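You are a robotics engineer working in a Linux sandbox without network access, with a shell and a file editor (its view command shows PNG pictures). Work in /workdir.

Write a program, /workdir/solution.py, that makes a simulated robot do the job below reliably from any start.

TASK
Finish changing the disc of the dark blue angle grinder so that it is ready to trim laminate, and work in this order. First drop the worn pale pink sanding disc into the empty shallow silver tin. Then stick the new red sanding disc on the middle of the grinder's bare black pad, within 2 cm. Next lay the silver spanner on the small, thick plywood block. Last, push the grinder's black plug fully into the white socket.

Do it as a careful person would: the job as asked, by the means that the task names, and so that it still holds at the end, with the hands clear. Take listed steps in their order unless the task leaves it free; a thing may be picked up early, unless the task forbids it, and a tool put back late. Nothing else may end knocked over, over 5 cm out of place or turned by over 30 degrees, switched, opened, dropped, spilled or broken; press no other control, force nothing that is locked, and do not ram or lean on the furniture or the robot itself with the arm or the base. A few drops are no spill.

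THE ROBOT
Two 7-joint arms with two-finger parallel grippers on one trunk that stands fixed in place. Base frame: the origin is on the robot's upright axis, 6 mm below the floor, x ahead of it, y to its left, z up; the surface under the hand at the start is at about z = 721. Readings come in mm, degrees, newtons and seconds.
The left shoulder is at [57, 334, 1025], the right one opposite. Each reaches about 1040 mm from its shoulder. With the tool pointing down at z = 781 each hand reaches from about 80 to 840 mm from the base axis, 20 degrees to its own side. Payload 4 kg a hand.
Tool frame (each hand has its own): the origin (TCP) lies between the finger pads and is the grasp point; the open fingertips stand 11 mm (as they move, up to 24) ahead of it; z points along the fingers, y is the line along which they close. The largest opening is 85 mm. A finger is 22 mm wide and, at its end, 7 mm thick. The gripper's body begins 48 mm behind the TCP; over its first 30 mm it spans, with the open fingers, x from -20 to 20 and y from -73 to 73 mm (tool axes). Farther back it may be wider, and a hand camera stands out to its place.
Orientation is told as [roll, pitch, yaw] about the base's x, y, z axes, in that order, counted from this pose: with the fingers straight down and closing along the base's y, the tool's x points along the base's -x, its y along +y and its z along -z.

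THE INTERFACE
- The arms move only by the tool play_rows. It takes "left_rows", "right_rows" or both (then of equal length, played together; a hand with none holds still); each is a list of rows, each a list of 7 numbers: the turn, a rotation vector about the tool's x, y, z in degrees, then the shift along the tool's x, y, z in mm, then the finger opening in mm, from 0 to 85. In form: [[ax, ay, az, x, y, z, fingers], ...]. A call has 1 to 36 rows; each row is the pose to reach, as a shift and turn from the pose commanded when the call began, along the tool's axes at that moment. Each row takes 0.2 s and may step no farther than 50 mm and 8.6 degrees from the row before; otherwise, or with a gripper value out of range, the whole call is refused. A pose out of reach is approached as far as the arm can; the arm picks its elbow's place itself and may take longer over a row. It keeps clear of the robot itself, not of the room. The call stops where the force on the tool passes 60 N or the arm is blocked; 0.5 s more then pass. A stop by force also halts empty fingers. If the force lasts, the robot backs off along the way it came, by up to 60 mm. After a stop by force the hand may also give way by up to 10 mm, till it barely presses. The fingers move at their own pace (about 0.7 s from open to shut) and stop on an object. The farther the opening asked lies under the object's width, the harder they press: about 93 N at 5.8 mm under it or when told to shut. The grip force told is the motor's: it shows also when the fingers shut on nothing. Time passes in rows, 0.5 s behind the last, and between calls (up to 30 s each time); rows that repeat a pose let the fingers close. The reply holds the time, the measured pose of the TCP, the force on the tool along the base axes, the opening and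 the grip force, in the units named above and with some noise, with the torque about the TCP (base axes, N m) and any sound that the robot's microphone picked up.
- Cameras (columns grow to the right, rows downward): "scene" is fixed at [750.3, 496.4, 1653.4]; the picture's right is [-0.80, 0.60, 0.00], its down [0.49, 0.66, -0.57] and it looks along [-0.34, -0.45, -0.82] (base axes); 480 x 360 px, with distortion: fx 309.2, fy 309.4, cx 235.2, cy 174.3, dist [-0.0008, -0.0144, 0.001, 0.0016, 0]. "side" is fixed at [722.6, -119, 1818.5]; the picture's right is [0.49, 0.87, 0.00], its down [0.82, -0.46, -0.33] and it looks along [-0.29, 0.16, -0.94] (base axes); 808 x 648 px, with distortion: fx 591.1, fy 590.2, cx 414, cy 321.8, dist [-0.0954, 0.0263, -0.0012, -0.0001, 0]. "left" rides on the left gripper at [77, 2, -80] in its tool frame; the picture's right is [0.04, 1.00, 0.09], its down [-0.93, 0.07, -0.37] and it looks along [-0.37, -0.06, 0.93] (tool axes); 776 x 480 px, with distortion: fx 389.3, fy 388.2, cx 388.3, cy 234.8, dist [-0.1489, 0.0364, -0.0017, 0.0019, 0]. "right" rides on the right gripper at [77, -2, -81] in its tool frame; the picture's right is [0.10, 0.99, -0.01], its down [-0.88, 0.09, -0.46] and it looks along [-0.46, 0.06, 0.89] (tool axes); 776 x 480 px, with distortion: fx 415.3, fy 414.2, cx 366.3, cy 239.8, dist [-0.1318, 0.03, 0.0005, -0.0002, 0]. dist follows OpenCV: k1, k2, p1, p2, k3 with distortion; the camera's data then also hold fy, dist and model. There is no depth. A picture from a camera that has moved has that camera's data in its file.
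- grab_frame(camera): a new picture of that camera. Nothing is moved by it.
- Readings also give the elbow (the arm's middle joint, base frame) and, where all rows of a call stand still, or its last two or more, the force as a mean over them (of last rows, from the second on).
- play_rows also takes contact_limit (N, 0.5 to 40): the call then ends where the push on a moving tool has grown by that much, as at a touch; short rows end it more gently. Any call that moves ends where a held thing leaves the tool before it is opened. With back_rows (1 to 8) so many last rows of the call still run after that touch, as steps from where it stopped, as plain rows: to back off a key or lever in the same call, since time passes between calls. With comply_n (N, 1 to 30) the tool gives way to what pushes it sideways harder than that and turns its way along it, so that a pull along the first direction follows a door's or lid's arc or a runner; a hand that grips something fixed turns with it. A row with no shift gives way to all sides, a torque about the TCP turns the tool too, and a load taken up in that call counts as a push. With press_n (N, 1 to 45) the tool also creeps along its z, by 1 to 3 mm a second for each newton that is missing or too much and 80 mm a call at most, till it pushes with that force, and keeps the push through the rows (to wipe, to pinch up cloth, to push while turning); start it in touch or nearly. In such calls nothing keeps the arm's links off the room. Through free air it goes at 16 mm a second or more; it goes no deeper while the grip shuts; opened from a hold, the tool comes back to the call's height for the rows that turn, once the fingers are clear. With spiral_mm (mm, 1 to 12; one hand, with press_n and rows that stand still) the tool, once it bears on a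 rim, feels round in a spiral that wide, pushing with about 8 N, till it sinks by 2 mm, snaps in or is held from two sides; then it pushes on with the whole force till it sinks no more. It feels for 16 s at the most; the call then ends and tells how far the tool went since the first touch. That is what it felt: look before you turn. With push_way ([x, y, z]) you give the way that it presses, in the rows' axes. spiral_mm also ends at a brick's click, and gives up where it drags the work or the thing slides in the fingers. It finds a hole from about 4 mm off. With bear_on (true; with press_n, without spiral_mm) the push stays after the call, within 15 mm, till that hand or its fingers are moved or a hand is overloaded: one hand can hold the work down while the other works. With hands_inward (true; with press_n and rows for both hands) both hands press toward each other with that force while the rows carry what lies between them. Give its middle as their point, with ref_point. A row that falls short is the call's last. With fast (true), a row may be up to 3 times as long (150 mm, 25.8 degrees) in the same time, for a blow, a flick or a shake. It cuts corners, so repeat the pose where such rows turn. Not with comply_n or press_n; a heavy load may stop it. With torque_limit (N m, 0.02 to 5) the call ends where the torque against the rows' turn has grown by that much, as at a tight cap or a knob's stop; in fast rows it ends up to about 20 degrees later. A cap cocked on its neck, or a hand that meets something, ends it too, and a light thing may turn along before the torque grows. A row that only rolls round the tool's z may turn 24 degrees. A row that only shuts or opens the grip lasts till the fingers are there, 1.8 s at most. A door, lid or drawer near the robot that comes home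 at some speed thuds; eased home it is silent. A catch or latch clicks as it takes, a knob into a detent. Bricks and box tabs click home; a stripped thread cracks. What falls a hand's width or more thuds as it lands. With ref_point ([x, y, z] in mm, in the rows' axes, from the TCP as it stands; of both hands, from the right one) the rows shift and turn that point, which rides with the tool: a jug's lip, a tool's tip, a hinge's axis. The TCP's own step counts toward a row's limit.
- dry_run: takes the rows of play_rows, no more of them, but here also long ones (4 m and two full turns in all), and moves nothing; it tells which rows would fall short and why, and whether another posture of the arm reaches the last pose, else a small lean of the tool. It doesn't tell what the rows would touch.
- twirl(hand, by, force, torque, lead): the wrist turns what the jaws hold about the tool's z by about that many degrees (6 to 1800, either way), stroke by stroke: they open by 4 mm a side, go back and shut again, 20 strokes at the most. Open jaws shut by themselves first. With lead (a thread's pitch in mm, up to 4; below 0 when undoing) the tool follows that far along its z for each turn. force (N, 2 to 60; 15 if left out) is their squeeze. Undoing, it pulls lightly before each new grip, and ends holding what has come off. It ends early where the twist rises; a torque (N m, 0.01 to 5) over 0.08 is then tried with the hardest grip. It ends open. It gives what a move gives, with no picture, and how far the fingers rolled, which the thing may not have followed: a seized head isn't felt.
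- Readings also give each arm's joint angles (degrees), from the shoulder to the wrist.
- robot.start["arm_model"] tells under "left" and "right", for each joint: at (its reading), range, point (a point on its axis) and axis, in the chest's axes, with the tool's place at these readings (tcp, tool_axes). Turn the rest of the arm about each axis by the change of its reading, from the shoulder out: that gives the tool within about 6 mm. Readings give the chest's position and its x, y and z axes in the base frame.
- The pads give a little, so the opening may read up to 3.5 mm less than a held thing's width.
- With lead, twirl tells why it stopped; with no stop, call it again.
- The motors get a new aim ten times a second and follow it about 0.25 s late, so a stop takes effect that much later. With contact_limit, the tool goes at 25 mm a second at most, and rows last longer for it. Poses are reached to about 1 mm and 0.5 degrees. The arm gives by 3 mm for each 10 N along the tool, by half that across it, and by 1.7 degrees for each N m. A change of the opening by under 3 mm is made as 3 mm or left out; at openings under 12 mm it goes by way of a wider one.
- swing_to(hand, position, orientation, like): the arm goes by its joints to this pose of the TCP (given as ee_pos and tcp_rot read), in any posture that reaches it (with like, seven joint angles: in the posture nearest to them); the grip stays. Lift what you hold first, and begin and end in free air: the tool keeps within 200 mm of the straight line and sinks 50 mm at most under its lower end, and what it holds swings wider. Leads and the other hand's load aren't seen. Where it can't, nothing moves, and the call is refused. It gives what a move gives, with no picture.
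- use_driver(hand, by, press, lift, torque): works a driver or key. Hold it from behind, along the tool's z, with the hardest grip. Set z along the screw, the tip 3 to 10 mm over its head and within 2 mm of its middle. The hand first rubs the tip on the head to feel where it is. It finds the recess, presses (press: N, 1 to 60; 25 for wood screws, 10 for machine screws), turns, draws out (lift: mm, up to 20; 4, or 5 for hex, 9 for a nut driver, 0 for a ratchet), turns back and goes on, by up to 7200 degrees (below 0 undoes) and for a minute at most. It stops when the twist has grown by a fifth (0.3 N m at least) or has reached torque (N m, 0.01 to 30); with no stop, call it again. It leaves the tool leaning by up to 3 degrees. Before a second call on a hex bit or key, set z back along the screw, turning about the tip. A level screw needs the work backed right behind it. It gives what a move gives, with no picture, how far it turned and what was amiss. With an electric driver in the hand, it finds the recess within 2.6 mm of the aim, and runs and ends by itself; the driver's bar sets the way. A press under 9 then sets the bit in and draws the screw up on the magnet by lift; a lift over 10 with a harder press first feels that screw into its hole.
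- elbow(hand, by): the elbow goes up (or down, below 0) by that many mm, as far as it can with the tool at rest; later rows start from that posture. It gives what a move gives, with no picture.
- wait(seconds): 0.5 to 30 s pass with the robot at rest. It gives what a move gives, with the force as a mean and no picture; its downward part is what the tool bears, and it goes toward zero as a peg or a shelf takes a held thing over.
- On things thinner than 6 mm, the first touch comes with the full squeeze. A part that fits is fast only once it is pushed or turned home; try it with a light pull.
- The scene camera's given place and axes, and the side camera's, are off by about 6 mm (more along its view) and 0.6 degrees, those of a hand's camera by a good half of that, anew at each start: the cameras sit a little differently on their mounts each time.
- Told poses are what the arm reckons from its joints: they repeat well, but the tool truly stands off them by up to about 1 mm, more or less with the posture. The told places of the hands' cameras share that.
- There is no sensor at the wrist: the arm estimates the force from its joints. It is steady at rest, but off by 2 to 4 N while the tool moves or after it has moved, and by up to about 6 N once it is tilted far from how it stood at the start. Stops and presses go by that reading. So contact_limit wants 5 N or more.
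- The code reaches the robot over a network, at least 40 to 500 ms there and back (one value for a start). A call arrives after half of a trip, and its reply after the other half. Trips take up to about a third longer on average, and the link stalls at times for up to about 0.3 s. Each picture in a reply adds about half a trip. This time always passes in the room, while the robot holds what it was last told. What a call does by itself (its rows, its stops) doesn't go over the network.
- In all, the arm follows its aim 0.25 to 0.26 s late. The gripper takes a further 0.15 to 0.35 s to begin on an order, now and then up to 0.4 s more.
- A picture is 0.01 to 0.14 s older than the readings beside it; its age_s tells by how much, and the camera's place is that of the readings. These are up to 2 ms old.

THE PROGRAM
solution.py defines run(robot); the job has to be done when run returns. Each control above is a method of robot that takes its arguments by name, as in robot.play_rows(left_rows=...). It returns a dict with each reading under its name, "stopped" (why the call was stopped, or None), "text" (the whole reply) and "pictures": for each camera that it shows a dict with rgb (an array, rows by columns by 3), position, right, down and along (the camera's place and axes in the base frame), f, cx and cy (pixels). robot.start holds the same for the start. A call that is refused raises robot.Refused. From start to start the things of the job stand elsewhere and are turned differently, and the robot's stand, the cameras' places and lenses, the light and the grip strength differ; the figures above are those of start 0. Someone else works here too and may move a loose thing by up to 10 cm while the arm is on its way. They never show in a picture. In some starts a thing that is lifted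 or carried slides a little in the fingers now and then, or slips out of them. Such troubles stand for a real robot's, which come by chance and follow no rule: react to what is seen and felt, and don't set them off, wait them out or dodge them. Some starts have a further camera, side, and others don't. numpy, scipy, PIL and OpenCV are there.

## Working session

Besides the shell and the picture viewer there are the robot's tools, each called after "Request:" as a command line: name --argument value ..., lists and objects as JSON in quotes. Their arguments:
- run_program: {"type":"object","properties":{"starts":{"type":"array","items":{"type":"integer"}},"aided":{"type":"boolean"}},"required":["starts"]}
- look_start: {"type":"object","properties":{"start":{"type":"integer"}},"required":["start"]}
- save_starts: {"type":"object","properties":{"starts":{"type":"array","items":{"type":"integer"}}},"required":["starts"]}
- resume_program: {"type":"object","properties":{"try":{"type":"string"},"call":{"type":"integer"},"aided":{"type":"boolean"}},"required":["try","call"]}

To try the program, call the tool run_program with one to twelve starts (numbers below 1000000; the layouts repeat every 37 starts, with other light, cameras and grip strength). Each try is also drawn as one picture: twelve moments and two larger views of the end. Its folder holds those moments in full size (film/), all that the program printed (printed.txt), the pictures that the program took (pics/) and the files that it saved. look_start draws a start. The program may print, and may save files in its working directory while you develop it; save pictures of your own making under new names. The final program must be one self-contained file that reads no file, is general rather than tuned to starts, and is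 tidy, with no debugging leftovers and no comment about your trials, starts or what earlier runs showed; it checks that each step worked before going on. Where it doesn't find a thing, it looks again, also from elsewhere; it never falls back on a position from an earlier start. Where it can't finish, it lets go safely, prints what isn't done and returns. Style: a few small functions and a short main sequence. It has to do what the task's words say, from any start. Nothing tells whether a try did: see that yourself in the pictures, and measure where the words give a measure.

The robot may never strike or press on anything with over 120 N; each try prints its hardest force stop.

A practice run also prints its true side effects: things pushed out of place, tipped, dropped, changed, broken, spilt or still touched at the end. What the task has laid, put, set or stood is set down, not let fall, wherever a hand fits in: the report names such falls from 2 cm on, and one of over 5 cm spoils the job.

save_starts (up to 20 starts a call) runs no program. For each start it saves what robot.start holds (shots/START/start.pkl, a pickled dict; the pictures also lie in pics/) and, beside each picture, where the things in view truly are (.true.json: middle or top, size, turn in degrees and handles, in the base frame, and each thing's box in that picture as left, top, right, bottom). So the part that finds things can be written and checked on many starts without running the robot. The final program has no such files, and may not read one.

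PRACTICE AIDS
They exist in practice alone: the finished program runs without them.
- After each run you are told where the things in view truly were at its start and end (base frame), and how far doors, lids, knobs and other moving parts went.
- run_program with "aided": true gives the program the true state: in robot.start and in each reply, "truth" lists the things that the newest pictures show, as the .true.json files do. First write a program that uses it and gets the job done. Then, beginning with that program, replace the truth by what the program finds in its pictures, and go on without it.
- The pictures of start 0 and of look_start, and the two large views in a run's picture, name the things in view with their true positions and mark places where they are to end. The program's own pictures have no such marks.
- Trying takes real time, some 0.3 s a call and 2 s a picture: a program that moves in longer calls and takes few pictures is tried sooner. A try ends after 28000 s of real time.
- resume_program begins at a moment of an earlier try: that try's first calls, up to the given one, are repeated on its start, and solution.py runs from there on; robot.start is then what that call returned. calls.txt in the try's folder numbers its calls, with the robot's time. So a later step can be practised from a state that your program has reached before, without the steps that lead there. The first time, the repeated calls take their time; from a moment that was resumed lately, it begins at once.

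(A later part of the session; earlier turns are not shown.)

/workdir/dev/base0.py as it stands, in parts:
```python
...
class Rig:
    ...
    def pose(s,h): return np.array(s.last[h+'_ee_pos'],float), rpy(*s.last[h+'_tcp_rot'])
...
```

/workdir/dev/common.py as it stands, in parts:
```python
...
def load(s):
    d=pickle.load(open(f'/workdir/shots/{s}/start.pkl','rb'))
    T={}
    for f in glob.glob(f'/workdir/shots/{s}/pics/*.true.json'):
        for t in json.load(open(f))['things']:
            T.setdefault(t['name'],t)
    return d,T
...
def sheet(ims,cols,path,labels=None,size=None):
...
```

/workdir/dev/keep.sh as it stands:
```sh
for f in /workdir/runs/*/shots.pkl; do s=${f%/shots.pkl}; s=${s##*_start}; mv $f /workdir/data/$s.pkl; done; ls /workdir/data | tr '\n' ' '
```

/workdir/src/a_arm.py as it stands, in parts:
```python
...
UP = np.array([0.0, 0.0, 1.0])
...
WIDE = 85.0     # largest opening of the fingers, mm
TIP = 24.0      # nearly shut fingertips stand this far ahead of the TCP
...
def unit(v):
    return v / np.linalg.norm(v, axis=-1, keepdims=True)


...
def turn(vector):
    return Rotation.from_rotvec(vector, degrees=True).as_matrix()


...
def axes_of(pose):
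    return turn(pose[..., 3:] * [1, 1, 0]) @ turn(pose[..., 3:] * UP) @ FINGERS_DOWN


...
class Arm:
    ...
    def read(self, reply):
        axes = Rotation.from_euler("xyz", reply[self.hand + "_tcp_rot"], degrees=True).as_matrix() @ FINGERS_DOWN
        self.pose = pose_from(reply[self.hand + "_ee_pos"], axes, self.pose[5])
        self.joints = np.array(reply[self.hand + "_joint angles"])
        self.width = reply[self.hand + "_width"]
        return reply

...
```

Request:
run_program --starts '[0,2,3,9,14,16,22,23,25,33,34,36]' --aided true

```text
start 0: the program ran to its end; ended at 77 s after 45 calls; force stops 0; side effects: none; picture: runs/017_start0/film.png
truly, at the start (base frame, mm): used sanding disc middle [503.0, -62.0, 835.0], turned 97.0 degrees; shallow tin middle [728.0, -24.0, 746.0], turned -179.0 degrees; new coarse disc middle [473.0, 122.0, 788.0], turned 97.0 degrees; grinder pad face top [615.0, 422.0, 817.0], turned 97.0 degrees; spanner middle [671.0, 134.0, 725.0], turned -13.0 degrees; plywood block middle [378.0, 264.0, 729.0], turned -35.0 degrees; grinder plug middle [485.0, -458.0, 741.0], turned 147.0 degrees; socket middle [400.0, -367.0, 751.0], turned 97.0 degrees; glue spreader middle [553.0, 275.0, 986.0], turned 149.0 degrees; cut-off glue bottle middle [553.0, 275.0, 853.0], turned 124.0 degrees; small wax polish tin middle [473.0, 122.0, 754.0], turned 97.0 degrees; wood stain tin middle [522.0, -55.0, 778.0], turned 97.0 degrees; grinder cord middle [358.0, 254.0, 731.0]; claw hammer middle [566.0, -349.0, 735.0], turned 104.0 degrees; grinder switch middle [526.0, 380.0, 750.0], slid to 0.0 (shut 0.0, open 10.0); grinder pad middle [615.0, 422.0, 811.0], turned to 0.0 degrees (shut 0.0, open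 360.0)
truly, at the end (base frame, mm): used sanding disc middle [503.0, -62.0, 835.0], turned 97.0 degrees; shallow tin middle [728.0, -24.0, 746.0], turned -179.0 degrees; new coarse disc middle [473.0, 122.0, 788.0], turned 97.0 degrees; grinder pad face top [615.0, 422.0, 817.0], turned 97.0 degrees; spanner middle [671.0, 134.0, 725.0], turned -13.0 degrees; plywood block middle [378.0, 264.0, 729.0], turned -35.0 degrees; grinder plug middle [485.0, -458.0, 741.0], turned 147.0 degrees; socket middle [400.0, -367.0, 751.0], turned 97.0 degrees; glue spreader middle [553.0, 275.0, 986.0], turned 149.0 degrees; cut-off glue bottle middle [553.0, 275.0, 853.0], turned 124.0 degrees; grinder pad middle [615.0, 422.0, 811.0], turned to 0.0 degrees (shut 0.0, open 360.0); claw hammer middle [566.0, -349.0, 735.0], turned 104.0 degrees; angle grinder middle [501.0, 409.0, 756.0], turned 7.0 degrees; grinder switch middle [526.0, 380.0, 750.0], slid to 0.0 (shut 0.0, open 10.0); flat file middle [549.0, 496.0, 723.0], turned -171.0 degrees; wood stain tin middle [522.0, -55.0, 778.0], turned 97.0 degrees
truly, parts that move: grinder switch slides from 0 (shut) to 10 (open) mm: 0 at the start, 0 to 0 on the way, 0 at the end; grinder pad turns from 0 (shut) to 360 (open) degrees: 0 at the start, 0 to 0 on the way, 0 at the end
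[-45.  24. -79.  82.  23.  92. 148.] [-45.  24. -79.  82.  23.  93. 148.]

start 2: the program ran to its end; ended at 77 s after 45 calls; force stops 0; side effects: none; picture: runs/017_start2/film.png
truly, at the start (base frame, mm): used sanding disc middle [535.0, -134.0, 818.0], turned 95.0 degrees; shallow tin middle [741.0, -133.0, 731.0], turned 175.0 degrees; new coarse disc middle [512.0, 46.0, 776.0], turned 95.0 degrees; grinder pad face top [660.0, 334.0, 801.0], turned 95.0 degrees; spanner middle [718.0, 35.0, 711.0], turned -149.0 degrees; plywood block middle [437.0, 188.0, 715.0], turned -44.0 degrees; grinder plug middle [487.0, -215.0, 727.0], turned -22.0 degrees; socket middle [425.0, -427.0, 736.0], turned 95.0 degrees; glue spreader middle [652.0, 144.0, 963.0], turned 103.0 degrees; cut-off glue bottle middle [652.0, 144.0, 835.0], turned 78.0 degrees; grinder switch middle [572.0, 295.0, 735.0], slid to 0.0 (shut 0.0, open 10.0); grinder pad middle [660.0, 334.0, 795.0], turned to 0.0 degrees (shut 0.0, open 360.0); angle grinder middle [548.0, 325.0, 741.0], turned 5.0 degrees; grinder cord middle [382.0, 213.0, 716.0]; small wax polish tin middle [512.0, 46.0, 741.0], turned 95.0 degrees; wood stain tin middle [554.0, -128.0, 762.0], turned 95.0 degrees
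truly, at the end (base frame, mm): used sanding disc middle [535.0, -134.0, 818.0], turned 95.0 degrees; shallow tin middle [741.0, -133.0, 731.0], turned 175.0 degrees; new coarse disc middle [512.0, 46.0, 776.0], turned 95.0 degrees; grinder pad face top [660.0, 334.0, 801.0], turned 95.0 degrees; spanner middle [718.0, 35.0, 711.0], turned -149.0 degrees; plywood block middle [437.0, 188.0, 715.0], turned -44.0 degrees; grinder plug middle [487.0, -215.0, 727.0], turned -22.0 degrees; socket middle [425.0, -427.0, 736.0], turned 95.0 degrees; glue spreader middle [652.0, 144.0, 963.0], turned 103.0 degrees; claw hammer middle [585.0, -415.0, 720.0], turned 102.0 degrees; grinder pad middle [660.0, 334.0, 795.0], turned to 0.0 degrees (shut 0.0, open 360.0); angle grinder middle [548.0, 325.0, 741.0], turned 5.0 degrees; grinder switch middle [572.0, 295.0, 735.0], slid to 0.0 (shut 0.0, open 10.0); flat file middle [599.0, 415.0, 709.0], turned -174.0 degrees; wood stain tin middle [554.0, -128.0, 762.0], turned 95.0 degrees
truly, parts that move: grinder switch slides from 0 (shut) to 10 (open) mm: 0 at the start, 0 to 0 on the way, 0 at the end; grinder pad turns from 0 (shut) to 360 (open) degrees: 0 at the start, 0 to 0 on the way, 0 at the end
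[-45.  23. -79.  82.  23.  92. 148.] [-46.  24. -80.  83.  23.  92. 148.]

start 3: the program ran to its end; ended at 79 s after 45 calls; force stops 0; side effects: none; picture: runs/017_start3/film.png
truly, at the start (base frame, mm): used sanding disc middle [591.0, -128.0, 923.0], turned 93.0 degrees; shallow tin middle [796.0, -110.0, 825.0], turned -94.0 degrees; new coarse disc middle [570.0, 77.0, 878.0], turned 93.0 degrees; grinder pad face top [748.0, 400.0, 904.0], turned 93.0 degrees; spanner middle [819.0, 71.0, 802.0], turned -96.0 degrees; plywood block middle [508.0, 190.0, 807.0], turned -176.0 degrees; grinder plug middle [521.0, -240.0, 821.0], turned 37.0 degrees; socket middle [459.0, -459.0, 832.0], turned 93.0 degrees; glue spreader middle [695.0, 175.0, 1098.0], turned 164.0 degrees; grinder cord middle [455.0, 258.0, 806.0]; small wax polish tin middle [570.0, 77.0, 838.0], turned 93.0 degrees; cut-off glue bottle middle [695.0, 175.0, 948.0], turned 139.0 degrees; wood stain tin middle [614.0, -122.0, 860.0], turned 93.0 degrees; grinder switch middle [646.0, 358.0, 830.0], slid to 0.0 (shut 0.0, open 12.0); claw hammer middle [643.0, -450.0, 814.0], turned 100.0 degrees; angle grinder middle [620.0, 392.0, 836.0], turned 3.0 degrees
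truly, at the end (base frame, mm): used sanding disc middle [591.0, -128.0, 923.0], turned 93.0 degrees; shallow tin middle [796.0, -110.0, 825.0], turned -94.0 degrees; new coarse disc middle [570.0, 77.0, 878.0], turned 93.0 degrees; grinder pad face top [748.0, 400.0, 904.0], turned 93.0 degrees; spanner middle [819.0, 71.0, 802.0], turned -96.0 degrees; plywood block middle [508.0, 190.0, 807.0], turned -176.0 degrees; grinder plug middle [521.0, -240.0, 821.0], turned 37.0 degrees; socket middle [459.0, -459.0, 832.0], turned 93.0 degrees; glue spreader middle [695.0, 175.0, 1098.0], turned 164.0 degrees; angle grinder middle [620.0, 392.0, 836.0], turned 3.0 degrees; grinder switch middle [646.0, 358.0, 830.0], slid to 0.0 (shut 0.0, open 12.0); grinder pad middle [748.0, 400.0, 898.0], turned to 0.0 degrees (shut 0.0, open 360.0); grinder cord middle [455.0, 258.0, 806.0]; claw hammer middle [643.0, -450.0, 814.0], turned 100.0 degrees; flat file middle [684.0, 519.0, 800.0], turned -174.0 degrees; cut-off glue bottle middle [695.0, 175.0, 948.0], turned 139.0 degrees
truly, parts that move: grinder switch slides from 0 (shut) to 12 (open) mm: 0 at the start, 0 to 0 on the way, 0 at the end; grinder pad turns from 0 (shut) to 360 (open) degrees: 0 at the start, 0 to 0 on the way, 0 at the end
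[-45.  24. -79.  82.  23.  93. 148.] [-45.  24. -79.  83.  23.  92. 148.]

start 9: the program ran to its end; ended at 81 s after 45 calls; force stops 0; side effects: none; picture: runs/017_start9/film.png
truly, at the start (base frame, mm): used sanding disc middle [553.0, -124.0, 824.0], turned 95.0 degrees; shallow tin middle [747.0, -136.0, 736.0], turned 20.0 degrees; new coarse disc middle [529.0, 59.0, 780.0], turned 95.0 degrees; grinder pad face top [681.0, 352.0, 807.0], turned 95.0 degrees; spanner middle [660.0, 17.0, 715.0], turned 134.0 degrees; plywood block middle [533.0, 196.0, 720.0], turned 87.0 degrees; grinder plug middle [522.0, -201.0, 732.0], turned -138.0 degrees; socket middle [440.0, -423.0, 741.0], turned 95.0 degrees; glue spreader middle [654.0, 179.0, 952.0], turned 112.0 degrees; cut-off glue bottle middle [654.0, 179.0, 831.0], turned 87.0 degrees; wood stain tin middle [572.0, -118.0, 767.0], turned 95.0 degrees; claw hammer middle [603.0, -411.0, 726.0], turned 102.0 degrees; grinder switch middle [591.0, 312.0, 740.0], slid to 0.0 (shut 0.0, open 10.0); angle grinder middle [567.0, 342.0, 746.0], turned 5.0 degrees; grinder pad middle [681.0, 352.0, 801.0], turned to 0.0 degrees (shut 0.0, open 360.0); grinder cord middle [394.0, 253.0, 716.0]
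truly, at the end (base frame, mm): used sanding disc middle [553.0, -124.0, 824.0], turned 95.0 degrees; shallow tin middle [747.0, -136.0, 736.0], turned 20.0 degrees; new coarse disc middle [529.0, 59.0, 780.0], turned 95.0 degrees; grinder pad face top [681.0, 352.0, 807.0], turned 95.0 degrees; spanner middle [660.0, 17.0, 715.0], turned 134.0 degrees; plywood block middle [533.0, 196.0, 720.0], turned 87.0 degrees; grinder plug middle [522.0, -201.0, 732.0], turned -138.0 degrees; socket middle [440.0, -423.0, 741.0], turned 95.0 degrees; glue spreader middle [654.0, 179.0, 952.0], turned 112.0 degrees; claw hammer middle [603.0, -411.0, 726.0], turned 102.0 degrees; grinder pad middle [681.0, 352.0, 801.0], turned to 0.0 degrees (shut 0.0, open 360.0); angle grinder middle [567.0, 342.0, 746.0], turned 5.0 degrees; grinder switch middle [591.0, 312.0, 740.0], slid to 0.0 (shut 0.0, open 10.0); cut-off glue bottle middle [654.0, 179.0, 831.0], turned 87.0 degrees; flat file middle [621.0, 432.0, 714.0], turned -174.0 degrees
truly, parts that move: grinder switch slides from 0 (shut) to 10 (open) mm: 0 at the start, 0 to 0 on the way, 0 at the end; grinder pad turns from 0 (shut) to 360 (open) degrees: 0 at the start, 0 to 0 on the way, 0 at the end
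[-45.  24. -79.  83.  23.  92. 148.] [-45.  23. -79.  83.  23.  92. 148.]

start 14: the program ran to its end; ended at 75 s after 45 calls; force stops 0; side effects: none; picture: runs/017_start14/film.png
truly, at the start (base frame, mm): used sanding disc middle [517.0, -96.0, 842.0], turned 94.0 degrees; shallow tin middle [688.0, -110.0, 751.0], turned 115.0 degrees; new coarse disc middle [496.0, 93.0, 792.0], turned 94.0 degrees; grinder pad face top [656.0, 392.0, 824.0], turned 94.0 degrees; spanner middle [723.0, 108.0, 730.0], turned 137.0 degrees; plywood block middle [402.0, 255.0, 735.0], turned 152.0 degrees; grinder plug middle [425.0, -89.0, 747.0], turned -29.0 degrees; socket middle [397.0, -402.0, 757.0], turned 94.0 degrees; glue spreader middle [595.0, 257.0, 993.0], turned 99.0 degrees; cut-off glue bottle middle [595.0, 257.0, 859.0], turned 74.0 degrees; small wax polish tin middle [496.0, 93.0, 759.0], turned 94.0 degrees; wood stain tin middle [537.0, -90.0, 784.0], turned 94.0 degrees; grinder cord middle [348.0, 275.0, 735.0]; claw hammer middle [566.0, -392.0, 740.0], turned 101.0 degrees; grinder switch middle [563.0, 353.0, 755.0], slid to 0.0 (shut 0.0, open 11.0); angle grinder middle [538.0, 384.0, 762.0], turned 4.0 degrees
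truly, at the end (base frame, mm): used sanding disc middle [517.0, -96.0, 842.0], turned 94.0 degrees; shallow tin middle [688.0, -110.0, 751.0], turned 115.0 degrees; new coarse disc middle [496.0, 93.0, 792.0], turned 94.0 degrees; grinder pad face top [656.0, 392.0, 824.0], turned 94.0 degrees; spanner middle [723.0, 108.0, 730.0], turned 137.0 degrees; plywood block middle [402.0, 255.0, 735.0], turned 152.0 degrees; grinder plug middle [425.0, -89.0, 747.0], turned -29.0 degrees; socket middle [397.0, -402.0, 757.0], turned 94.0 degrees; glue spreader middle [595.0, 257.0, 993.0], turned 99.0 degrees; cut-off glue bottle middle [595.0, 257.0, 859.0], turned 74.0 degrees; grinder pad middle [656.0, 392.0, 818.0], turned to 0.0 degrees (shut 0.0, open 360.0); claw hammer middle [566.0, -392.0, 740.0], turned 101.0 degrees; angle grinder middle [538.0, 384.0, 762.0], turned 4.0 degrees; grinder switch middle [563.0, 353.0, 755.0], slid to 0.0 (shut 0.0, open 11.0); flat file middle [604.0, 461.0, 728.0], turned -173.0 degrees; wood stain tin middle [537.0, -90.0, 784.0], turned 94.0 degrees
truly, parts that move: grinder switch slides from 0 (shut) to 11 (open) mm: 0 at the start, 0 to 0 on the way, 0 at the end; grinder pad turns from 0 (shut) to 360 (open) degrees: 0 at the start, 0 to 0 on the way, 0 at the end
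[-45.  24. -79.  82.  23.  93. 148.] [-45.  24. -79.  83.  23.  92. 148.]

start 16: the program ran to its end; ended at 82 s after 45 calls; force stops 0; side effects: none; picture: runs/017_start16/film.png
truly, at the start (base frame, mm): used sanding disc middle [546.0, -119.0, 813.0], turned 94.0 degrees; shallow tin middle [703.0, -122.0, 726.0], turned -161.0 degrees; new coarse disc middle [523.0, 61.0, 766.0], turned 94.0 degrees; grinder pad face top [674.0, 348.0, 796.0], turned 94.0 degrees; spanner middle [731.0, 14.0, 706.0], turned -171.0 degrees; plywood block middle [438.0, 210.0, 711.0], turned 8.0 degrees; grinder plug middle [409.0, -215.0, 720.0], turned -82.0 degrees; socket middle [434.0, -412.0, 731.0], turned 94.0 degrees; glue spreader middle [675.0, 161.0, 950.0], turned 84.0 degrees; wood stain tin middle [565.0, -113.0, 757.0], turned 94.0 degrees; cut-off glue bottle middle [676.0, 161.0, 826.0], turned 59.0 degrees; claw hammer middle [594.0, -401.0, 716.0], turned 101.0 degrees; small wax polish tin middle [523.0, 61.0, 734.0], turned 94.0 degrees; laminate chip middle [669.0, -288.0, 703.0], turned -125.0 degrees; grinder switch middle [586.0, 309.0, 730.0], slid to 0.0 (shut 0.0, open 10.0); grinder pad middle [674.0, 348.0, 790.0], turned to 0.0 degrees (shut 0.0, open 360.0)
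truly, at the end (base frame, mm): used sanding disc middle [546.0, -119.0, 813.0], turned 94.0 degrees; shallow tin middle [703.0, -122.0, 726.0], turned -161.0 degrees; new coarse disc middle [523.0, 61.0, 766.0], turned 94.0 degrees; grinder pad face top [674.0, 348.0, 796.0], turned 94.0 degrees; spanner middle [731.0, 14.0, 706.0], turned -171.0 degrees; plywood block middle [438.0, 210.0, 711.0], turned 8.0 degrees; grinder plug middle [409.0, -215.0, 720.0], turned -82.0 degrees; socket middle [434.0, -412.0, 731.0], turned 94.0 degrees; glue spreader middle [675.0, 161.0, 950.0], turned 84.0 degrees; claw hammer middle [594.0, -401.0, 716.0], turned 101.0 degrees; grinder pad middle [674.0, 348.0, 790.0], turned to 0.0 degrees (shut 0.0, open 360.0); angle grinder middle [562.0, 339.0, 736.0], turned 4.0 degrees; grinder switch middle [586.0, 309.0, 730.0], slid to 0.0 (shut 0.0, open 10.0); wood stain tin middle [565.0, -113.0, 757.0], turned 94.0 degrees
truly, parts that move: grinder switch slides from 0 (shut) to 10 (open) mm: 0 at the start, 0 to 0 on the way, 0 at the end; grinder pad turns from 0 (shut) to 360 (open) degrees: 0 at the start, 0 to 0 on the way, 0 at the end
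[-45.  24. -79.  82.  23.  93. 148.] [-45.  24. -79.  82.  23.  92. 148.]

start 22: the program ran to its end; ended at 84 s after 45 calls; force stops 0; side effects: none; picture: runs/017_start22/film.png
truly, at the start (base frame, mm): used sanding disc middle [532.0, -81.0, 928.0], turned 96.0 degrees; shallow tin middle [788.0, -13.0, 828.0], turned 87.0 degrees; new coarse disc middle [503.0, 127.0, 876.0], turned 96.0 degrees; grinder pad face top [670.0, 462.0, 909.0], turned 96.0 degrees; spanner middle [637.0, 35.0, 805.0], turned 121.0 degrees; plywood block middle [467.0, 271.0, 810.0], turned -1.0 degrees; grinder plug middle [500.0, -256.0, 824.0], turned 125.0 degrees; socket middle [410.0, -423.0, 836.0], turned 96.0 degrees; glue spreader middle [679.0, 263.0, 1096.0], turned 70.0 degrees; wood stain tin middle [555.0, -73.0, 864.0], turned 96.0 degrees; small wax polish tin middle [503.0, 127.0, 838.0], turned 96.0 degrees; cut-off glue bottle middle [679.0, 263.0, 948.0], turned 45.0 degrees; claw hammer middle [597.0, -406.0, 817.0], turned 102.0 degrees; grinder cord middle [353.0, 356.0, 806.0]; grinder switch middle [569.0, 415.0, 833.0], slid to 0.0 (shut 0.0, open 12.0); amber screw tub middle [732.0, -231.0, 843.0], turned 137.0 degrees
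truly, at the end (base frame, mm): used sanding disc middle [532.0, -81.0, 928.0], turned 96.0 degrees; shallow tin middle [788.0, -13.0, 828.0], turned 87.0 degrees; new coarse disc middle [503.0, 127.0, 876.0], turned 96.0 degrees; grinder pad face top [670.0, 462.0, 909.0], turned 96.0 degrees; spanner middle [637.0, 35.0, 805.0], turned 121.0 degrees; plywood block middle [467.0, 271.0, 810.0], turned -1.0 degrees; grinder plug middle [500.0, -256.0, 824.0], turned 125.0 degrees; socket middle [410.0, -423.0, 836.0], turned 96.0 degrees; glue spreader middle [679.0, 263.0, 1096.0], turned 70.0 degrees; grinder pad middle [670.0, 462.0, 902.0], turned to 0.0 degrees (shut 0.0, open 360.0); angle grinder middle [540.0, 449.0, 840.0], turned 6.0 degrees; grinder switch middle [569.0, 415.0, 833.0], slid to 0.0 (shut 0.0, open 12.0); cut-off glue bottle middle [679.0, 263.0, 948.0], turned 45.0 degrees; flat file middle [587.0, 540.0, 803.0], turned -171.0 degrees; grinder cord middle [353.0, 356.0, 806.0]; claw hammer middle [597.0, -406.0, 817.0], turned 102.0 degrees
truly, parts that move: grinder switch slides from 0 (shut) to 12 (open) mm: 0 at the start, 0 to 0 on the way, 0 at the end; grinder pad turns from 0 (shut) to 360 (open) degrees: 0 at the start, 0 to 0 on the way, 0 at the end
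[-45.  24. -79.  82.  23.  93. 148.] [-45.  24. -79.  82.  23.  92. 148.]

start 23: the program ran to its end; ended at 91 s after 45 calls; force stops 0; side effects: none; picture: runs/017_start23/film.png
truly, at the start (base frame, mm): used sanding disc middle [502.0, -49.0, 810.0], turned 95.0 degrees; shallow tin middle [674.0, -65.0, 724.0], turned 63.0 degrees; new coarse disc middle [478.0, 130.0, 763.0], turned 95.0 degrees; grinder pad face top [626.0, 418.0, 794.0], turned 95.0 degrees; spanner middle [681.0, 116.0, 704.0], turned 48.0 degrees; plywood block middle [444.0, 236.0, 709.0], turned -178.0 degrees; grinder plug middle [395.0, -236.0, 720.0], turned 102.0 degrees; socket middle [392.0, -342.0, 729.0], turned 95.0 degrees; glue spreader middle [622.0, 286.0, 968.0], turned 78.0 degrees; cut-off glue bottle middle [622.0, 286.0, 834.0], turned 53.0 degrees; small wax polish tin middle [478.0, 131.0, 731.0], turned 95.0 degrees; grinder pad middle [626.0, 418.0, 788.0], turned to 0.0 degrees (shut 0.0, open 360.0); grinder switch middle [538.0, 379.0, 728.0], slid to 0.0 (shut 0.0, open 10.0); angle grinder middle [514.0, 408.0, 734.0], turned 5.0 degrees; grinder cord middle [353.0, 286.0, 705.0]; wood stain tin middle [520.0, -43.0, 755.0], turned 95.0 degrees
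truly, at the end (base frame, mm): used sanding disc middle [502.0, -49.0, 810.0], turned 95.0 degrees; shallow tin middle [674.0, -65.0, 724.0], turned 63.0 degrees; new coarse disc middle [478.0, 130.0, 763.0], turned 95.0 degrees; grinder pad face top [626.0, 418.0, 794.0], turned 95.0 degrees; spanner middle [681.0, 116.0, 704.0], turned 48.0 degrees; plywood block middle [444.0, 236.0, 709.0], turned -178.0 degrees; grinder plug middle [395.0, -236.0, 720.0], turned 102.0 degrees; socket middle [392.0, -342.0, 729.0], turned 95.0 degrees; glue spreader middle [622.0, 286.0, 968.0], turned 78.0 degrees; claw hammer middle [552.0, -330.0, 713.0], turned 102.0 degrees; cut-off glue bottle middle [622.0, 286.0, 834.0], turned 53.0 degrees; grinder pad middle [626.0, 418.0, 788.0], turned to 0.0 degrees (shut 0.0, open 360.0); angle grinder middle [514.0, 408.0, 734.0], turned 5.0 degrees; grinder switch middle [538.0, 379.0, 728.0], slid to 0.0 (shut 0.0, open 10.0); wood stain tin middle [520.0, -43.0, 755.0], turned 95.0 degrees; flat file middle [555.0, 486.0, 702.0], turned -172.0 degrees
truly, parts that move: grinder pad turns from 0 (shut) to 360 (open) degrees: 0 at the start, 0 to 0 on the way, 0 at the end; grinder switch slides from 0 (shut) to 10 (open) mm: 0 at the start, 0 to 0 on the way, 0 at the end
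[-45.  23. -79.  83.  23.  92. 148.] [-45.  24. -79.  82.  23.  93. 148.]

start 25: the program ran to its end; ended at 94 s after 45 calls; force stops 0; side effects: none; picture: runs/017_start25/film.png
truly, at the start (base frame, mm): used sanding disc middle [566.0, -211.0, 897.0], turned 84.0 degrees; shallow tin middle [798.0, -256.0, 802.0], turned -167.0 degrees; new coarse disc middle [578.0, -11.0, 851.0], turned 84.0 degrees; grinder pad face top [798.0, 270.0, 879.0], turned 84.0 degrees; spanner middle [724.0, -83.0, 779.0], turned -171.0 degrees; plywood block middle [532.0, 140.0, 784.0], turned 165.0 degrees; grinder plug middle [470.0, -354.0, 798.0], turned 145.0 degrees; socket middle [387.0, -507.0, 809.0], turned 84.0 degrees; wood stain tin middle [588.0, -208.0, 836.0], turned 84.0 degrees; claw hammer middle [565.0, -527.0, 790.0], turned 91.0 degrees; small wax polish tin middle [578.0, -11.0, 813.0], turned 84.0 degrees; glue spreader middle [779.0, 147.0, 1043.0], turned 162.0 degrees; grinder cord middle [463.0, 224.0, 781.0]; laminate chip middle [675.0, -428.0, 776.0], turned 159.0 degrees; cut-off glue bottle middle [779.0, 147.0, 909.0], turned 137.0 degrees; grinder switch middle [694.0, 246.0, 806.0], slid to 0.0 (shut 0.0, open 11.0)
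truly, at the end (base frame, mm): used sanding disc middle [566.0, -211.0, 897.0], turned 84.0 degrees; shallow tin middle [798.0, -256.0, 802.0], turned -167.0 degrees; new coarse disc middle [578.0, -11.0, 851.0], turned 84.0 degrees; grinder pad face top [798.0, 270.0, 879.0], turned 84.0 degrees; spanner middle [724.0, -83.0, 779.0], turned -171.0 degrees; plywood block middle [532.0, 140.0, 784.0], turned 165.0 degrees; grinder plug middle [470.0, -354.0, 798.0], turned 145.0 degrees; socket middle [387.0, -507.0, 809.0], turned 84.0 degrees; claw hammer middle [565.0, -527.0, 790.0], turned 91.0 degrees; grinder cord middle [463.0, 224.0, 781.0]; angle grinder middle [674.0, 283.0, 813.0], turned -6.0 degrees; wood stain tin middle [588.0, -208.0, 836.0], turned 84.0 degrees; glue spreader middle [779.0, 147.0, 1043.0], turned 162.0 degrees; laminate chip middle [675.0, -428.0, 776.0], turned 159.0 degrees; grinder switch middle [694.0, 246.0, 806.0], slid to 0.0 (shut 0.0, open 11.0); grinder pad middle [798.0, 270.0, 872.0], turned to 0.0 degrees (shut 0.0, open 360.0)
truly, parts that move: grinder switch slides from 0 (shut) to 11 (open) mm: 0 at the start, 0 to 0 on the way, 0 at the end; grinder pad turns from 0 (shut) to 360 (open) degrees: 0 at the start, 0 to 0 on the way, 0 at the end
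[-45.  23. -79.  82.  23.  93. 148.] [-45.  24. -79.  82.  23.  93. 148.]

start 33: the program ran to its end; ended at 88 s after 45 calls; force stops 0; side effects: none; picture: runs/017_start33/film.png
truly, at the start (base frame, mm): used sanding disc middle [530.0, -159.0, 831.0], turned 85.0 degrees; shallow tin middle [682.0, -178.0, 741.0], turned 83.0 degrees; new coarse disc middle [537.0, 28.0, 788.0], turned 85.0 degrees; grinder pad face top [737.0, 297.0, 813.0], turned 85.0 degrees; spanner middle [643.0, -24.0, 720.0], turned 53.0 degrees; plywood block middle [420.0, 33.0, 725.0], turned -78.0 degrees; grinder plug middle [347.0, -57.0, 736.0], turned -97.0 degrees; socket middle [369.0, -440.0, 747.0], turned 85.0 degrees; glue spreader middle [685.0, 132.0, 996.0], turned 158.0 degrees; wood stain tin middle [551.0, -156.0, 773.0], turned 85.0 degrees; cut-off glue bottle middle [685.0, 132.0, 856.0], turned 133.0 degrees; claw hammer middle [536.0, -455.0, 731.0], turned 92.0 degrees; small wax polish tin middle [537.0, 28.0, 752.0], turned 85.0 degrees; amber screw tub middle [689.0, -306.0, 755.0], turned 52.0 degrees; laminate chip middle [629.0, -373.0, 717.0], turned -164.0 degrees; grinder switch middle [640.0, 272.0, 746.0], slid to 0.0 (shut 0.0, open 11.0)
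truly, at the end (base frame, mm): used sanding disc middle [530.0, -159.0, 831.0], turned 85.0 degrees; shallow tin middle [682.0, -178.0, 741.0], turned 83.0 degrees; new coarse disc middle [537.0, 28.0, 788.0], turned 85.0 degrees; grinder pad face top [737.0, 297.0, 813.0], turned 85.0 degrees; spanner middle [643.0, -24.0, 720.0], turned 53.0 degrees; plywood block middle [420.0, 33.0, 725.0], turned -78.0 degrees; grinder plug middle [347.0, -57.0, 736.0], turned -97.0 degrees; socket middle [369.0, -440.0, 747.0], turned 85.0 degrees; claw hammer middle [536.0, -455.0, 731.0], turned 92.0 degrees; glue spreader middle [685.0, 132.0, 996.0], turned 158.0 degrees; wood stain tin middle [551.0, -156.0, 773.0], turned 85.0 degrees; angle grinder middle [621.0, 306.0, 752.0], turned -5.0 degrees; grinder pad middle [737.0, 297.0, 807.0], turned to 0.0 degrees (shut 0.0, open 360.0); laminate chip middle [629.0, -373.0, 717.0], turned -164.0 degrees
truly, parts that move: grinder switch slides from 0 (shut) to 11 (open) mm: 0 at the start, 0 to 0 on the way, 0 at the end; grinder pad turns from 0 (shut) to 360 (open) degrees: 0 at the start, 0 to 0 on the way, 0 at the end
[-45.  23. -79.  83.  23.  92. 148.] [-45.  24. -79.  82.  23.  92. 148.]

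start 34: the program ran to its end; ended at 78 s after 45 calls; force stops 0; side effects: none; picture: runs/017_start34/film.png
truly, at the start (base frame, mm): used sanding disc middle [529.0, -202.0, 832.0], turned 85.0 degrees; shallow tin middle [766.0, -244.0, 742.0], turned 68.0 degrees; new coarse disc middle [537.0, -13.0, 788.0], turned 85.0 degrees; grinder pad face top [740.0, 256.0, 814.0], turned 85.0 degrees; spanner middle [773.0, -48.0, 720.0], turned -4.0 degrees; plywood block middle [423.0, 89.0, 725.0], turned 100.0 degrees; grinder plug middle [404.0, -187.0, 738.0], turned 137.0 degrees; socket middle [364.0, -483.0, 747.0], turned 85.0 degrees; glue spreader middle [638.0, 140.0, 997.0], turned 110.0 degrees; wood stain tin middle [549.0, -198.0, 774.0], turned 85.0 degrees; cut-off glue bottle middle [638.0, 140.0, 856.0], turned 85.0 degrees; claw hammer middle [530.0, -499.0, 731.0], turned 92.0 degrees; amber screw tub middle [674.0, -392.0, 755.0], turned 79.0 degrees; small wax polish tin middle [537.0, -13.0, 752.0], turned 85.0 degrees; laminate chip middle [624.0, -420.0, 717.0], turned -176.0 degrees; grinder switch middle [643.0, 232.0, 746.0], slid to 0.0 (shut 0.0, open 11.0)
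truly, at the end (base frame, mm): used sanding disc middle [529.0, -202.0, 832.0], turned 85.0 degrees; shallow tin middle [766.0, -244.0, 742.0], turned 68.0 degrees; new coarse disc middle [537.0, -13.0, 788.0], turned 85.0 degrees; grinder pad face top [740.0, 256.0, 814.0], turned 85.0 degrees; spanner middle [773.0, -48.0, 720.0], turned -4.0 degrees; plywood block middle [423.0, 89.0, 725.0], turned 100.0 degrees; grinder plug middle [404.0, -187.0, 738.0], turned 137.0 degrees; socket middle [364.0, -483.0, 747.0], turned 85.0 degrees; glue spreader middle [638.0, 140.0, 997.0], turned 110.0 degrees; claw hammer middle [530.0, -499.0, 731.0], turned 92.0 degrees; wood stain tin middle [549.0, -198.0, 774.0], turned 85.0 degrees; laminate chip middle [624.0, -420.0, 717.0], turned -176.0 degrees; cut-off glue bottle middle [638.0, 140.0, 856.0], turned 85.0 degrees
truly, parts that move: grinder switch slides from 0 (shut) to 11 (open) mm: 0 at the start, 0 to 0 on the way, 0 at the end
[-45.  24. -79.  83.  23.  92. 148.] [-45.  24. -79.  83.  23.  92. 148.]

start 36: the program ran to its end; ended at 84 s after 45 calls; force stops 0; side effects: none; picture: runs/017_start36/film.png
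truly, at the start (base frame, mm): 
truly, at the end (base frame, mm): used sanding disc middle [524.0, -139.0, 831.0], turned 89.0 degrees; shallow tin middle [730.0, -153.0, 743.0], turned -78.0 degrees; new coarse disc middle [518.0, 46.0, 786.0], turned 89.0 degrees; grinder pad face top [700.0, 323.0, 814.0], turned 89.0 degrees; spanner middle [636.0, 28.0, 722.0], turned 41.0 degrees; plywood block middle [447.0, 187.0, 727.0], turned 119.0 degrees; grinder plug middle [432.0, -289.0, 739.0], turned 146.0 degrees; socket middle [381.0, -426.0, 748.0], turned 89.0 degrees; glue spreader middle [680.0, 203.0, 977.0], turned 146.0 degrees; claw hammer middle [546.0, -431.0, 732.0], turned 96.0 degrees; grinder pad middle [700.0, 323.0, 808.0], turned to 0.0 degrees (shut 0.0, open 360.0); wood stain tin middle [543.0, -135.0, 774.0], turned 89.0 degrees; angle grinder middle [585.0, 326.0, 753.0], turned -1.0 degrees; cut-off glue bottle middle [680.0, 203.0, 848.0], turned 121.0 degrees; laminate chip middle [628.0, -332.0, 719.0], turned -146.0 degrees; grinder switch middle [606.0, 293.0, 747.0], slid to 0.0 (shut 0.0, open 10.0)
truly, parts that move: grinder pad turns from 0 (shut) to 360 (open) degrees: 0 at the start, 0 to 0 on the way, 0 at the end; grinder switch slides from 0 (shut) to 10 (open) mm: 0 at the start, 0 to 0 on the way, 0 at the end
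[-46.  24. -80.  83.  23.  92. 148.] [-45.  24. -79.  83.  23.  92. 148.]
```

```bash
sh /workdir/dev/keep.sh
```

```text
0.pkl 11.pkl 14.pkl 16.pkl 2.pkl 22.pkl 23.pkl 25.pkl 3.pkl 30.pkl 33.pkl 34.pkl 36.pkl 5.pkl 9.pkl 
```

```bash
cd /workdir/src; cat > b_view.py <<'E'


# ---------------------------------------------------------------- pictures

class View:
    """A picture from a hand's camera. Its colours are kept as logarithms
    against the white of the bench: lightness, redness and yellowness."""

    def __init__(self, arm, picture):
        self.arm = arm
        self.lens = np.array([[picture["f"], 0, picture["cx"]], [0, picture.get("fy", picture["f"]), picture["cy"]], UP])
        self.distortion = np.array(picture.get("dist", np.zeros(5)), float)
        self.told = np.array(picture["position"]), np.c_[picture["right"], picture["down"], picture["along"]]
        self.correct(arm.camera_error)
        self.grey = cv2.cvtColor(picture["rgb"], cv2.COLOR_RGB2GRAY)
        self.free = np.pad(np.ones_like(self.grey, np.float32)[3:-3, 3:-3], 3)
        self.hide_gripper(arm)
        logs = np.log(cv2.GaussianBlur(picture["rgb"].astype(np.float32), (0, 0), 0.7) + 15)
        low, high = np.percentile(self.grey[self.free > 0], [75, 95])
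        logs -= np.median(logs[(self.grey >= low) & (self.grey <= high)], 0)
        self.colour = logs @ np.float32([[1 / 3, 1, 0], [1 / 3, -1, 1], [1 / 3, 0, -1]])

    def correct(self, error):
        place, axes = self.told
        self.place, self.axes = place + axes @ error[:3], axes @ turn(error[3:])

    def hide_gripper(self, arm):
        jaw = arm.width / 2
        tip = np.interp(arm.width, [40, 65, WIDE], [TIP, 20, 11]) + 5
        for side in (1, -1):
            outline = [(jaw - 4, tip), (jaw + 14, tip), (78, -45), (78, -62), (0, -62), (jaw - 4, -30)]
            corners = np.array([[x, side * y, z] for y, z in outline for x in (-17, 17)])
            pixels = self.project(arm.pose[:3] + corners @ axes_of(arm.pose).T)
            cv2.fillConvexPoly(self.free, cv2.convexHull(pixels.astype(np.int32)), 0)

    def project(self, points):
        seen = (points - self.place) @ self.axes
        x, y = np.moveaxis(seen[..., :2] / seen[..., 2:].clip(1), -1, 0).clip(-3, 3)
        k1, k2, p1, p2, k3 = self.distortion
        r = x * x + y * y
        gain = 1 + r * (k1 + r * (k2 + r * k3)) + 2 * p1 * y + 2 * p2 * x
        return np.stack([x * gain + p2 * r, y * gain + p1 * r], -1) * self.lens.diagonal()[:2] + self.lens[:2, 2]

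    def rays(self, pixels):
        flat = cv2.undistortPointsIter(np.reshape(pixels, (-1, 1, 2)).astype(float), self.lens, self.distortion,
                                       None, None, (cv2.TERM_CRITERIA_COUNT, 20, 0))[:, 0]
        return unit(np.c_[flat, np.ones(len(flat))] @ self.axes.T)

    def sample(self, points):
        """Colours at a grid of points in the room, and whether the picture shows them."""
        pixels = self.project(points).astype(np.float32)
        return (cv2.remap(self.colour, pixels, None, cv2.INTER_LINEAR, borderMode=cv2.BORDER_REPLICATE),
                cv2.remap(self.free, pixels, None, cv2.INTER_NEAREST))


def crossing(view_a, pixels_a, view_b, pixels_b):
    """Where pairs of sight lines come nearest, and by how much they miss each other."""
    a, b, base = view_a.rays(pixels_a), view_b.rays(pixels_b), view_b.place - view_a.place
    normal = np.cross(a, b)
    depth = (np.cross(base, b) * normal).sum(1) / (normal * normal).sum(1)
    return view_a.place + a * depth[:, None], unit(normal) @ base


def calibrate(views, arms):
    """Correct the cameras' mounts by the marks that the views share; give the height of the bench."""
    sift, pairs = cv2.SIFT_create(1500, contrastThreshold=0.008), []
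    marks = [(view, *sift.detectAndCompute(view.grey, view.free.astype(np.uint8))) for view in views]
    for (a, keys_a, looks_a), (b, keys_b, looks_b) in itertools.combinations(marks, 2):
        pixels = np.array([(keys_a[m.queryIdx].pt, keys_b[m.trainIdx].pt)
                           for m, rival in cv2.BFMatcher().knnMatch(looks_a, looks_b, k=2)
                           if m.distance < 0.75 * rival.distance])
        if len(pixels):
            points, miss = crossing(a, pixels[:, 0], b, pixels[:, 1])
            sound = (np.abs(miss) < 15) & (np.abs(points - [600, 0, 800]) < [350, 700, 250]).all(1)
            if sound.sum() >= 10:
                pairs.append((a, pixels[sound, 0], b, pixels[sound, 1]))

    def misses(errors):
        for arm, error in zip(arms, errors.reshape(-1, 6)):
            arm.camera_error = error * [3, 3, 3, 0.3, 0.3, 0.3]
        for view in views:
            view.correct(view.arm.camera_error)
        return np.concatenate([crossing(*pair)[1] for pair in pairs] + [np.repeat(errors / 10, 100)])

    misses(optimize.least_squares(misses, np.zeros(6 * len(arms)), loss="cauchy", f_scale=0.7, max_nfev=25).x)
    heights = np.concatenate([crossing(*pair)[0][:, 2] for pair in pairs])
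    log("heights", heights)
    counts, levels = np.histogram(heights, np.arange(550, 1050, 0.5))
    counts = ndimage.gaussian_filter1d(counts.astype(float), 3)
    peaks = (counts == ndimage.maximum_filter1d(counts, 41)) & (counts > 0.3 * counts.max())
    return levels[peaks.argmax()]
E
cd ../dev; cat > lab.py <<'E'
from common import *
import sys,time
np.set_printoptions(suppress=True,linewidth=200,precision=2)
LOG={}
def log(k,*a): LOG[k]=a
for f in sorted(glob.glob('/workdir/src/[a-z]_*.py')): exec(compile(open(f).read(),f,'exec'))
class FA:
    def __init__(s,h): s.hand=h; s.camera_error=np.zeros(6)
def ids(): return [int(a) for a in sys.argv[1:] if a.isdigit()] or sorted(int(os.path.basename(f)[:-4]) for f in glob.glob('/workdir/data/*.pkl'))
def data(s,cal=True):
    S=pickle.load(open(f'/workdir/data/{s}.pkl','rb')); arms={h:FA(h) for h in('left','right')}; V=[]
    cf=f'/workdir/data/{s}.cal'; c=pickle.load(open(cf,'rb')) if cal and os.path.exists(cf) else None
    for p in S:
        a=arms[p['hand']]; a.pose=p['pose']; a.width=p['width']; p['rgb']=cv2.imdecode(p['png'],1)
        if c: a.camera_error=c[p['hand']]
        v=View(a,p); v.tag=p['tag']; v.rgb=p['rgb']; v.truth=p['truth']; v.pose=p['pose']; v.pic=p; V.append(v)
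    sv=[v for v in V if v.tag=='survey']
    if not c:
        z=calibrate(sv,list(arms.values())); c={h:a.camera_error for h,a in arms.items()}; c['z']=z; pickle.dump(c,open(cf,'wb'))
        for v in V: v.correct(v.arm.camera_error)
    return sv,V,sv[-1].truth,c['z']
def top(t): return np.array(t['top'] if 'top' in t else [*t['centre'][:2],t['foot_top_z'][1]],float)
E
cat > p1.py <<'E'
exec(open('lab.py').read())
for s in ids():
    t=time.time(); sv,V,T,z=data(s,False); h=LOG['heights'][0]; z0=T['plywood block']['foot_top_z'][0]
    print(s,'%.1fs'%(time.time()-t),len(h),(abs(h-z)<3).sum(),'dz',z-z0,sv[0].arm.camera_error,sv[-1].arm.camera_error)
E
python3 p1.py
```

```text
0 4.9s 2392 458 dz 0.5 [ 1.11 -4.36 -1.54  0.3   0.04  0.5 ] [-2.61  3.05  0.93  0.06  0.1   0.31]
2 4.4s 1456 322 dz -0.5 [-0.68  2.09  3.54 -0.03  0.09 -0.18] [-2.26  0.5   0.29 -0.03  0.38 -0.45]
3 3.2s 1067 265 dz 1.5 [ 0.7   0.88 -0.87 -0.42 -0.02  0.14] [-0.13  0.28  1.58 -0.12 -0.01  0.3 ]
5 4.3s 1588 214 dz 78.0 [-2.23  0.82  1.78  0.1  -0.19 -0.32] [ 2.76  1.   -1.75  0.05 -0.52 -0.22]
9 3.7s 1576 529 dz -0.5 [-0.79  1.06  2.03  0.06  0.1   0.04] [-0.66  3.65  0.83  0.07 -0.06 -0.05]
11 5.6s 2373 431 dz -1.0 [-1.14 -3.63  4.04  0.32 -0.28 -0.02] [ 2.91  2.77  4.01  0.41 -0.07  0.12]
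14 3.5s 1995 493 dz 2.5 [-0.34  3.76 -0.05  0.24 -0.17  0.21] [-2.77  3.33  3.01 -0.13 -0.12  0.3 ]
16 3.5s 1746 629 dz -0.5 [-1.19  0.71  0.13 -0.43  0.12  0.03] [-0.58  0.66  2.01  0.08  0.29  0.17]
22 3.8s 1349 400 dz -0.5 [-0.67 -0.38  6.2   0.06 -0.06  0.18] [-2.63  0.16 -6.22  0.11 -0.07  0.3 ]
23 3.8s 1582 487 dz 2.5 [-3.17  1.48  2.47 -0.03  0.15  0.3 ] [ 1.58  0.23 -2.31 -0.18 -0.33  0.13]
25 3.6s 1479 646 dz -0.5 [ 2.88 -1.79  2.82  0.23  0.01 -0.13] [-0.32  2.33 -0.27 -0.37 -0.24  0.61]
30 4.7s 2120 361 dz 1.5 [-0.01  2.28  2.93  0.34  0.28  0.01] [-0.03  2.71 -6.61  0.18 -0.3   0.14]
33 5.4s 1462 523 dz -1.5 [ 0.6   1.08 -1.35 -0.13  0.25 -0.27] [-0.28  2.45  0.89 -0.32 -0.13  0.08]
34 3.6s 1096 300 dz -3.5 [-1.86  4.02  1.95 -0.44  0.21 -0.08] [ 0.26  3.57  0.14 -0.08  0.15 -0.66]
36 4.6s 1706 926 dz -2.5 [ 0.96 -1.46  1.46  0.18 -0.16  0.38] [ 1.57 -3.56 -2.03 -0.26 -0.05 -0.32]
```

```bash
cd /workdir/src; python3 - <<'E'
s=open('b_view.py').read()
i=s.index('    heights = np.concatenate')
s=s[:i]+'''    points = np.concatenate([crossing(*pair)[0] for pair in pairs])
    _, cell, crowd = np.unique(points[:, :2] // 50, axis=0, return_inverse=True, return_counts=True)
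    area, levels = np.histogram(points[:, 2], np.arange(550, 1050, 0.5), weights=1 / (crowd[cell] + 3))
    return levels[ndimage.gaussian_filter1d(area, 3).argmax()]
'''
open('b_view.py','w').write(s)
E
cd ../dev; python3 p1.py | awk '{printf "%s:%s ",$1,$6}'; cat > p2.py <<'E'
exec(open('lab.py').read())
N={'used sanding disc':30,'new coarse disc':30,'grinder pad face':30,'shallow tin':45,'plywood block':30,'socket':30,'grinder plug':8,'spanner':4,'glue spreader':15,'amber screw tub':25,'angle grinder':15}
C={n:[] for n in N}; ims=[]
for s in ids():
    sv,V,T,z=data(s)
    for n,r in N.items():
        if n not in T: continue
        g=top(T[n])+np.dstack([*np.mgrid[-r:r:9j,-r:r:9j],np.zeros((9,9))])
        c=[v.sample(g) for v in sv]; c=[a.mean((0,1)) for a,f in c if f.min()>0]
        if c: C[n].append(np.median(c,0) if n!='grinder pad face' else sorted(c,key=lambda a:a[0])[0])
    g=np.dstack([*np.mgrid[250:950:2,-700:600:2],np.full((350,650),z+5)])
    c=[v.sample(g) for v in sv]; m=np.nan_to_num(np.nanmedian([np.where(f[...,None]>0,a,np.nan) for a,f in c],0),nan=-3)
    ims.append((np.exp(m@np.linalg.inv([[1/3,1,0],[1/3,-1,1],[1/3,0,-1]]))*235-15).clip(0,255).astype(np.uint8))
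print()
for n in N: print(n,np.min(C[n],0),np.median(C[n],0),np.max(C[n],0))
sheet(ims[:9],3,'/tmp/a.png',ids())
E
python3 p2.py 2>/dev/null
```

```text
used sanding disc [-0.65  0.18  0.05] [-0.33  0.22  0.1 ] [-0.2   0.25  0.12]
new coarse disc [-0.77  0.47 -0.02] [-0.65  0.54  0.08] [-0.5   0.58  0.2 ]
grinder pad face [-1.2  -0.01  0.01] [-1.06  0.01  0.03] [-0.63  0.19  0.16]
shallow tin [-0.66 -0.03  0.01] [-0.46 -0.01  0.02] [-0.35  0.01  0.04]
plywood block [-0.29  0.07  0.13] [-0.08  0.11  0.16] [0.02 0.14 0.2 ]
socket [-0.2  -0.02 -0.02] [ 0.06 -0.    0.01] [0.22 0.02 0.03]
grinder plug [-1.34 -0.05 -0.04] [-1.11 -0.02 -0.01] [-0.67  0.01  0.03]
spanner [-0.42 -0.02 -0.01] [-0.29  0.01  0.01] [0.03 0.03 0.04]
glue spreader [-0.68  0.3   0.14] [-0.61  0.4   0.28] [-0.28  0.47  0.42]
amber screw tub [-1.07  0.35  0.52] [-0.89  0.46  0.64] [-0.74  0.53  0.71]
angle grinder [-0.91 -0.09 -0.13] [-0.74 -0.07 -0.1 ] [-0.59 -0.05 -0.08]Traceback (most recent call last):
  File "/workdir/dev/p1.py", line 3, in <module>
    t=time.time(); sv,V,T,z=data(s,False); h=LOG['heights'][0]; z0=T['plywood block']['foot_top_z'][0]
                                             ~~~^^^^^^^^^^^
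KeyError: 'heights'
```

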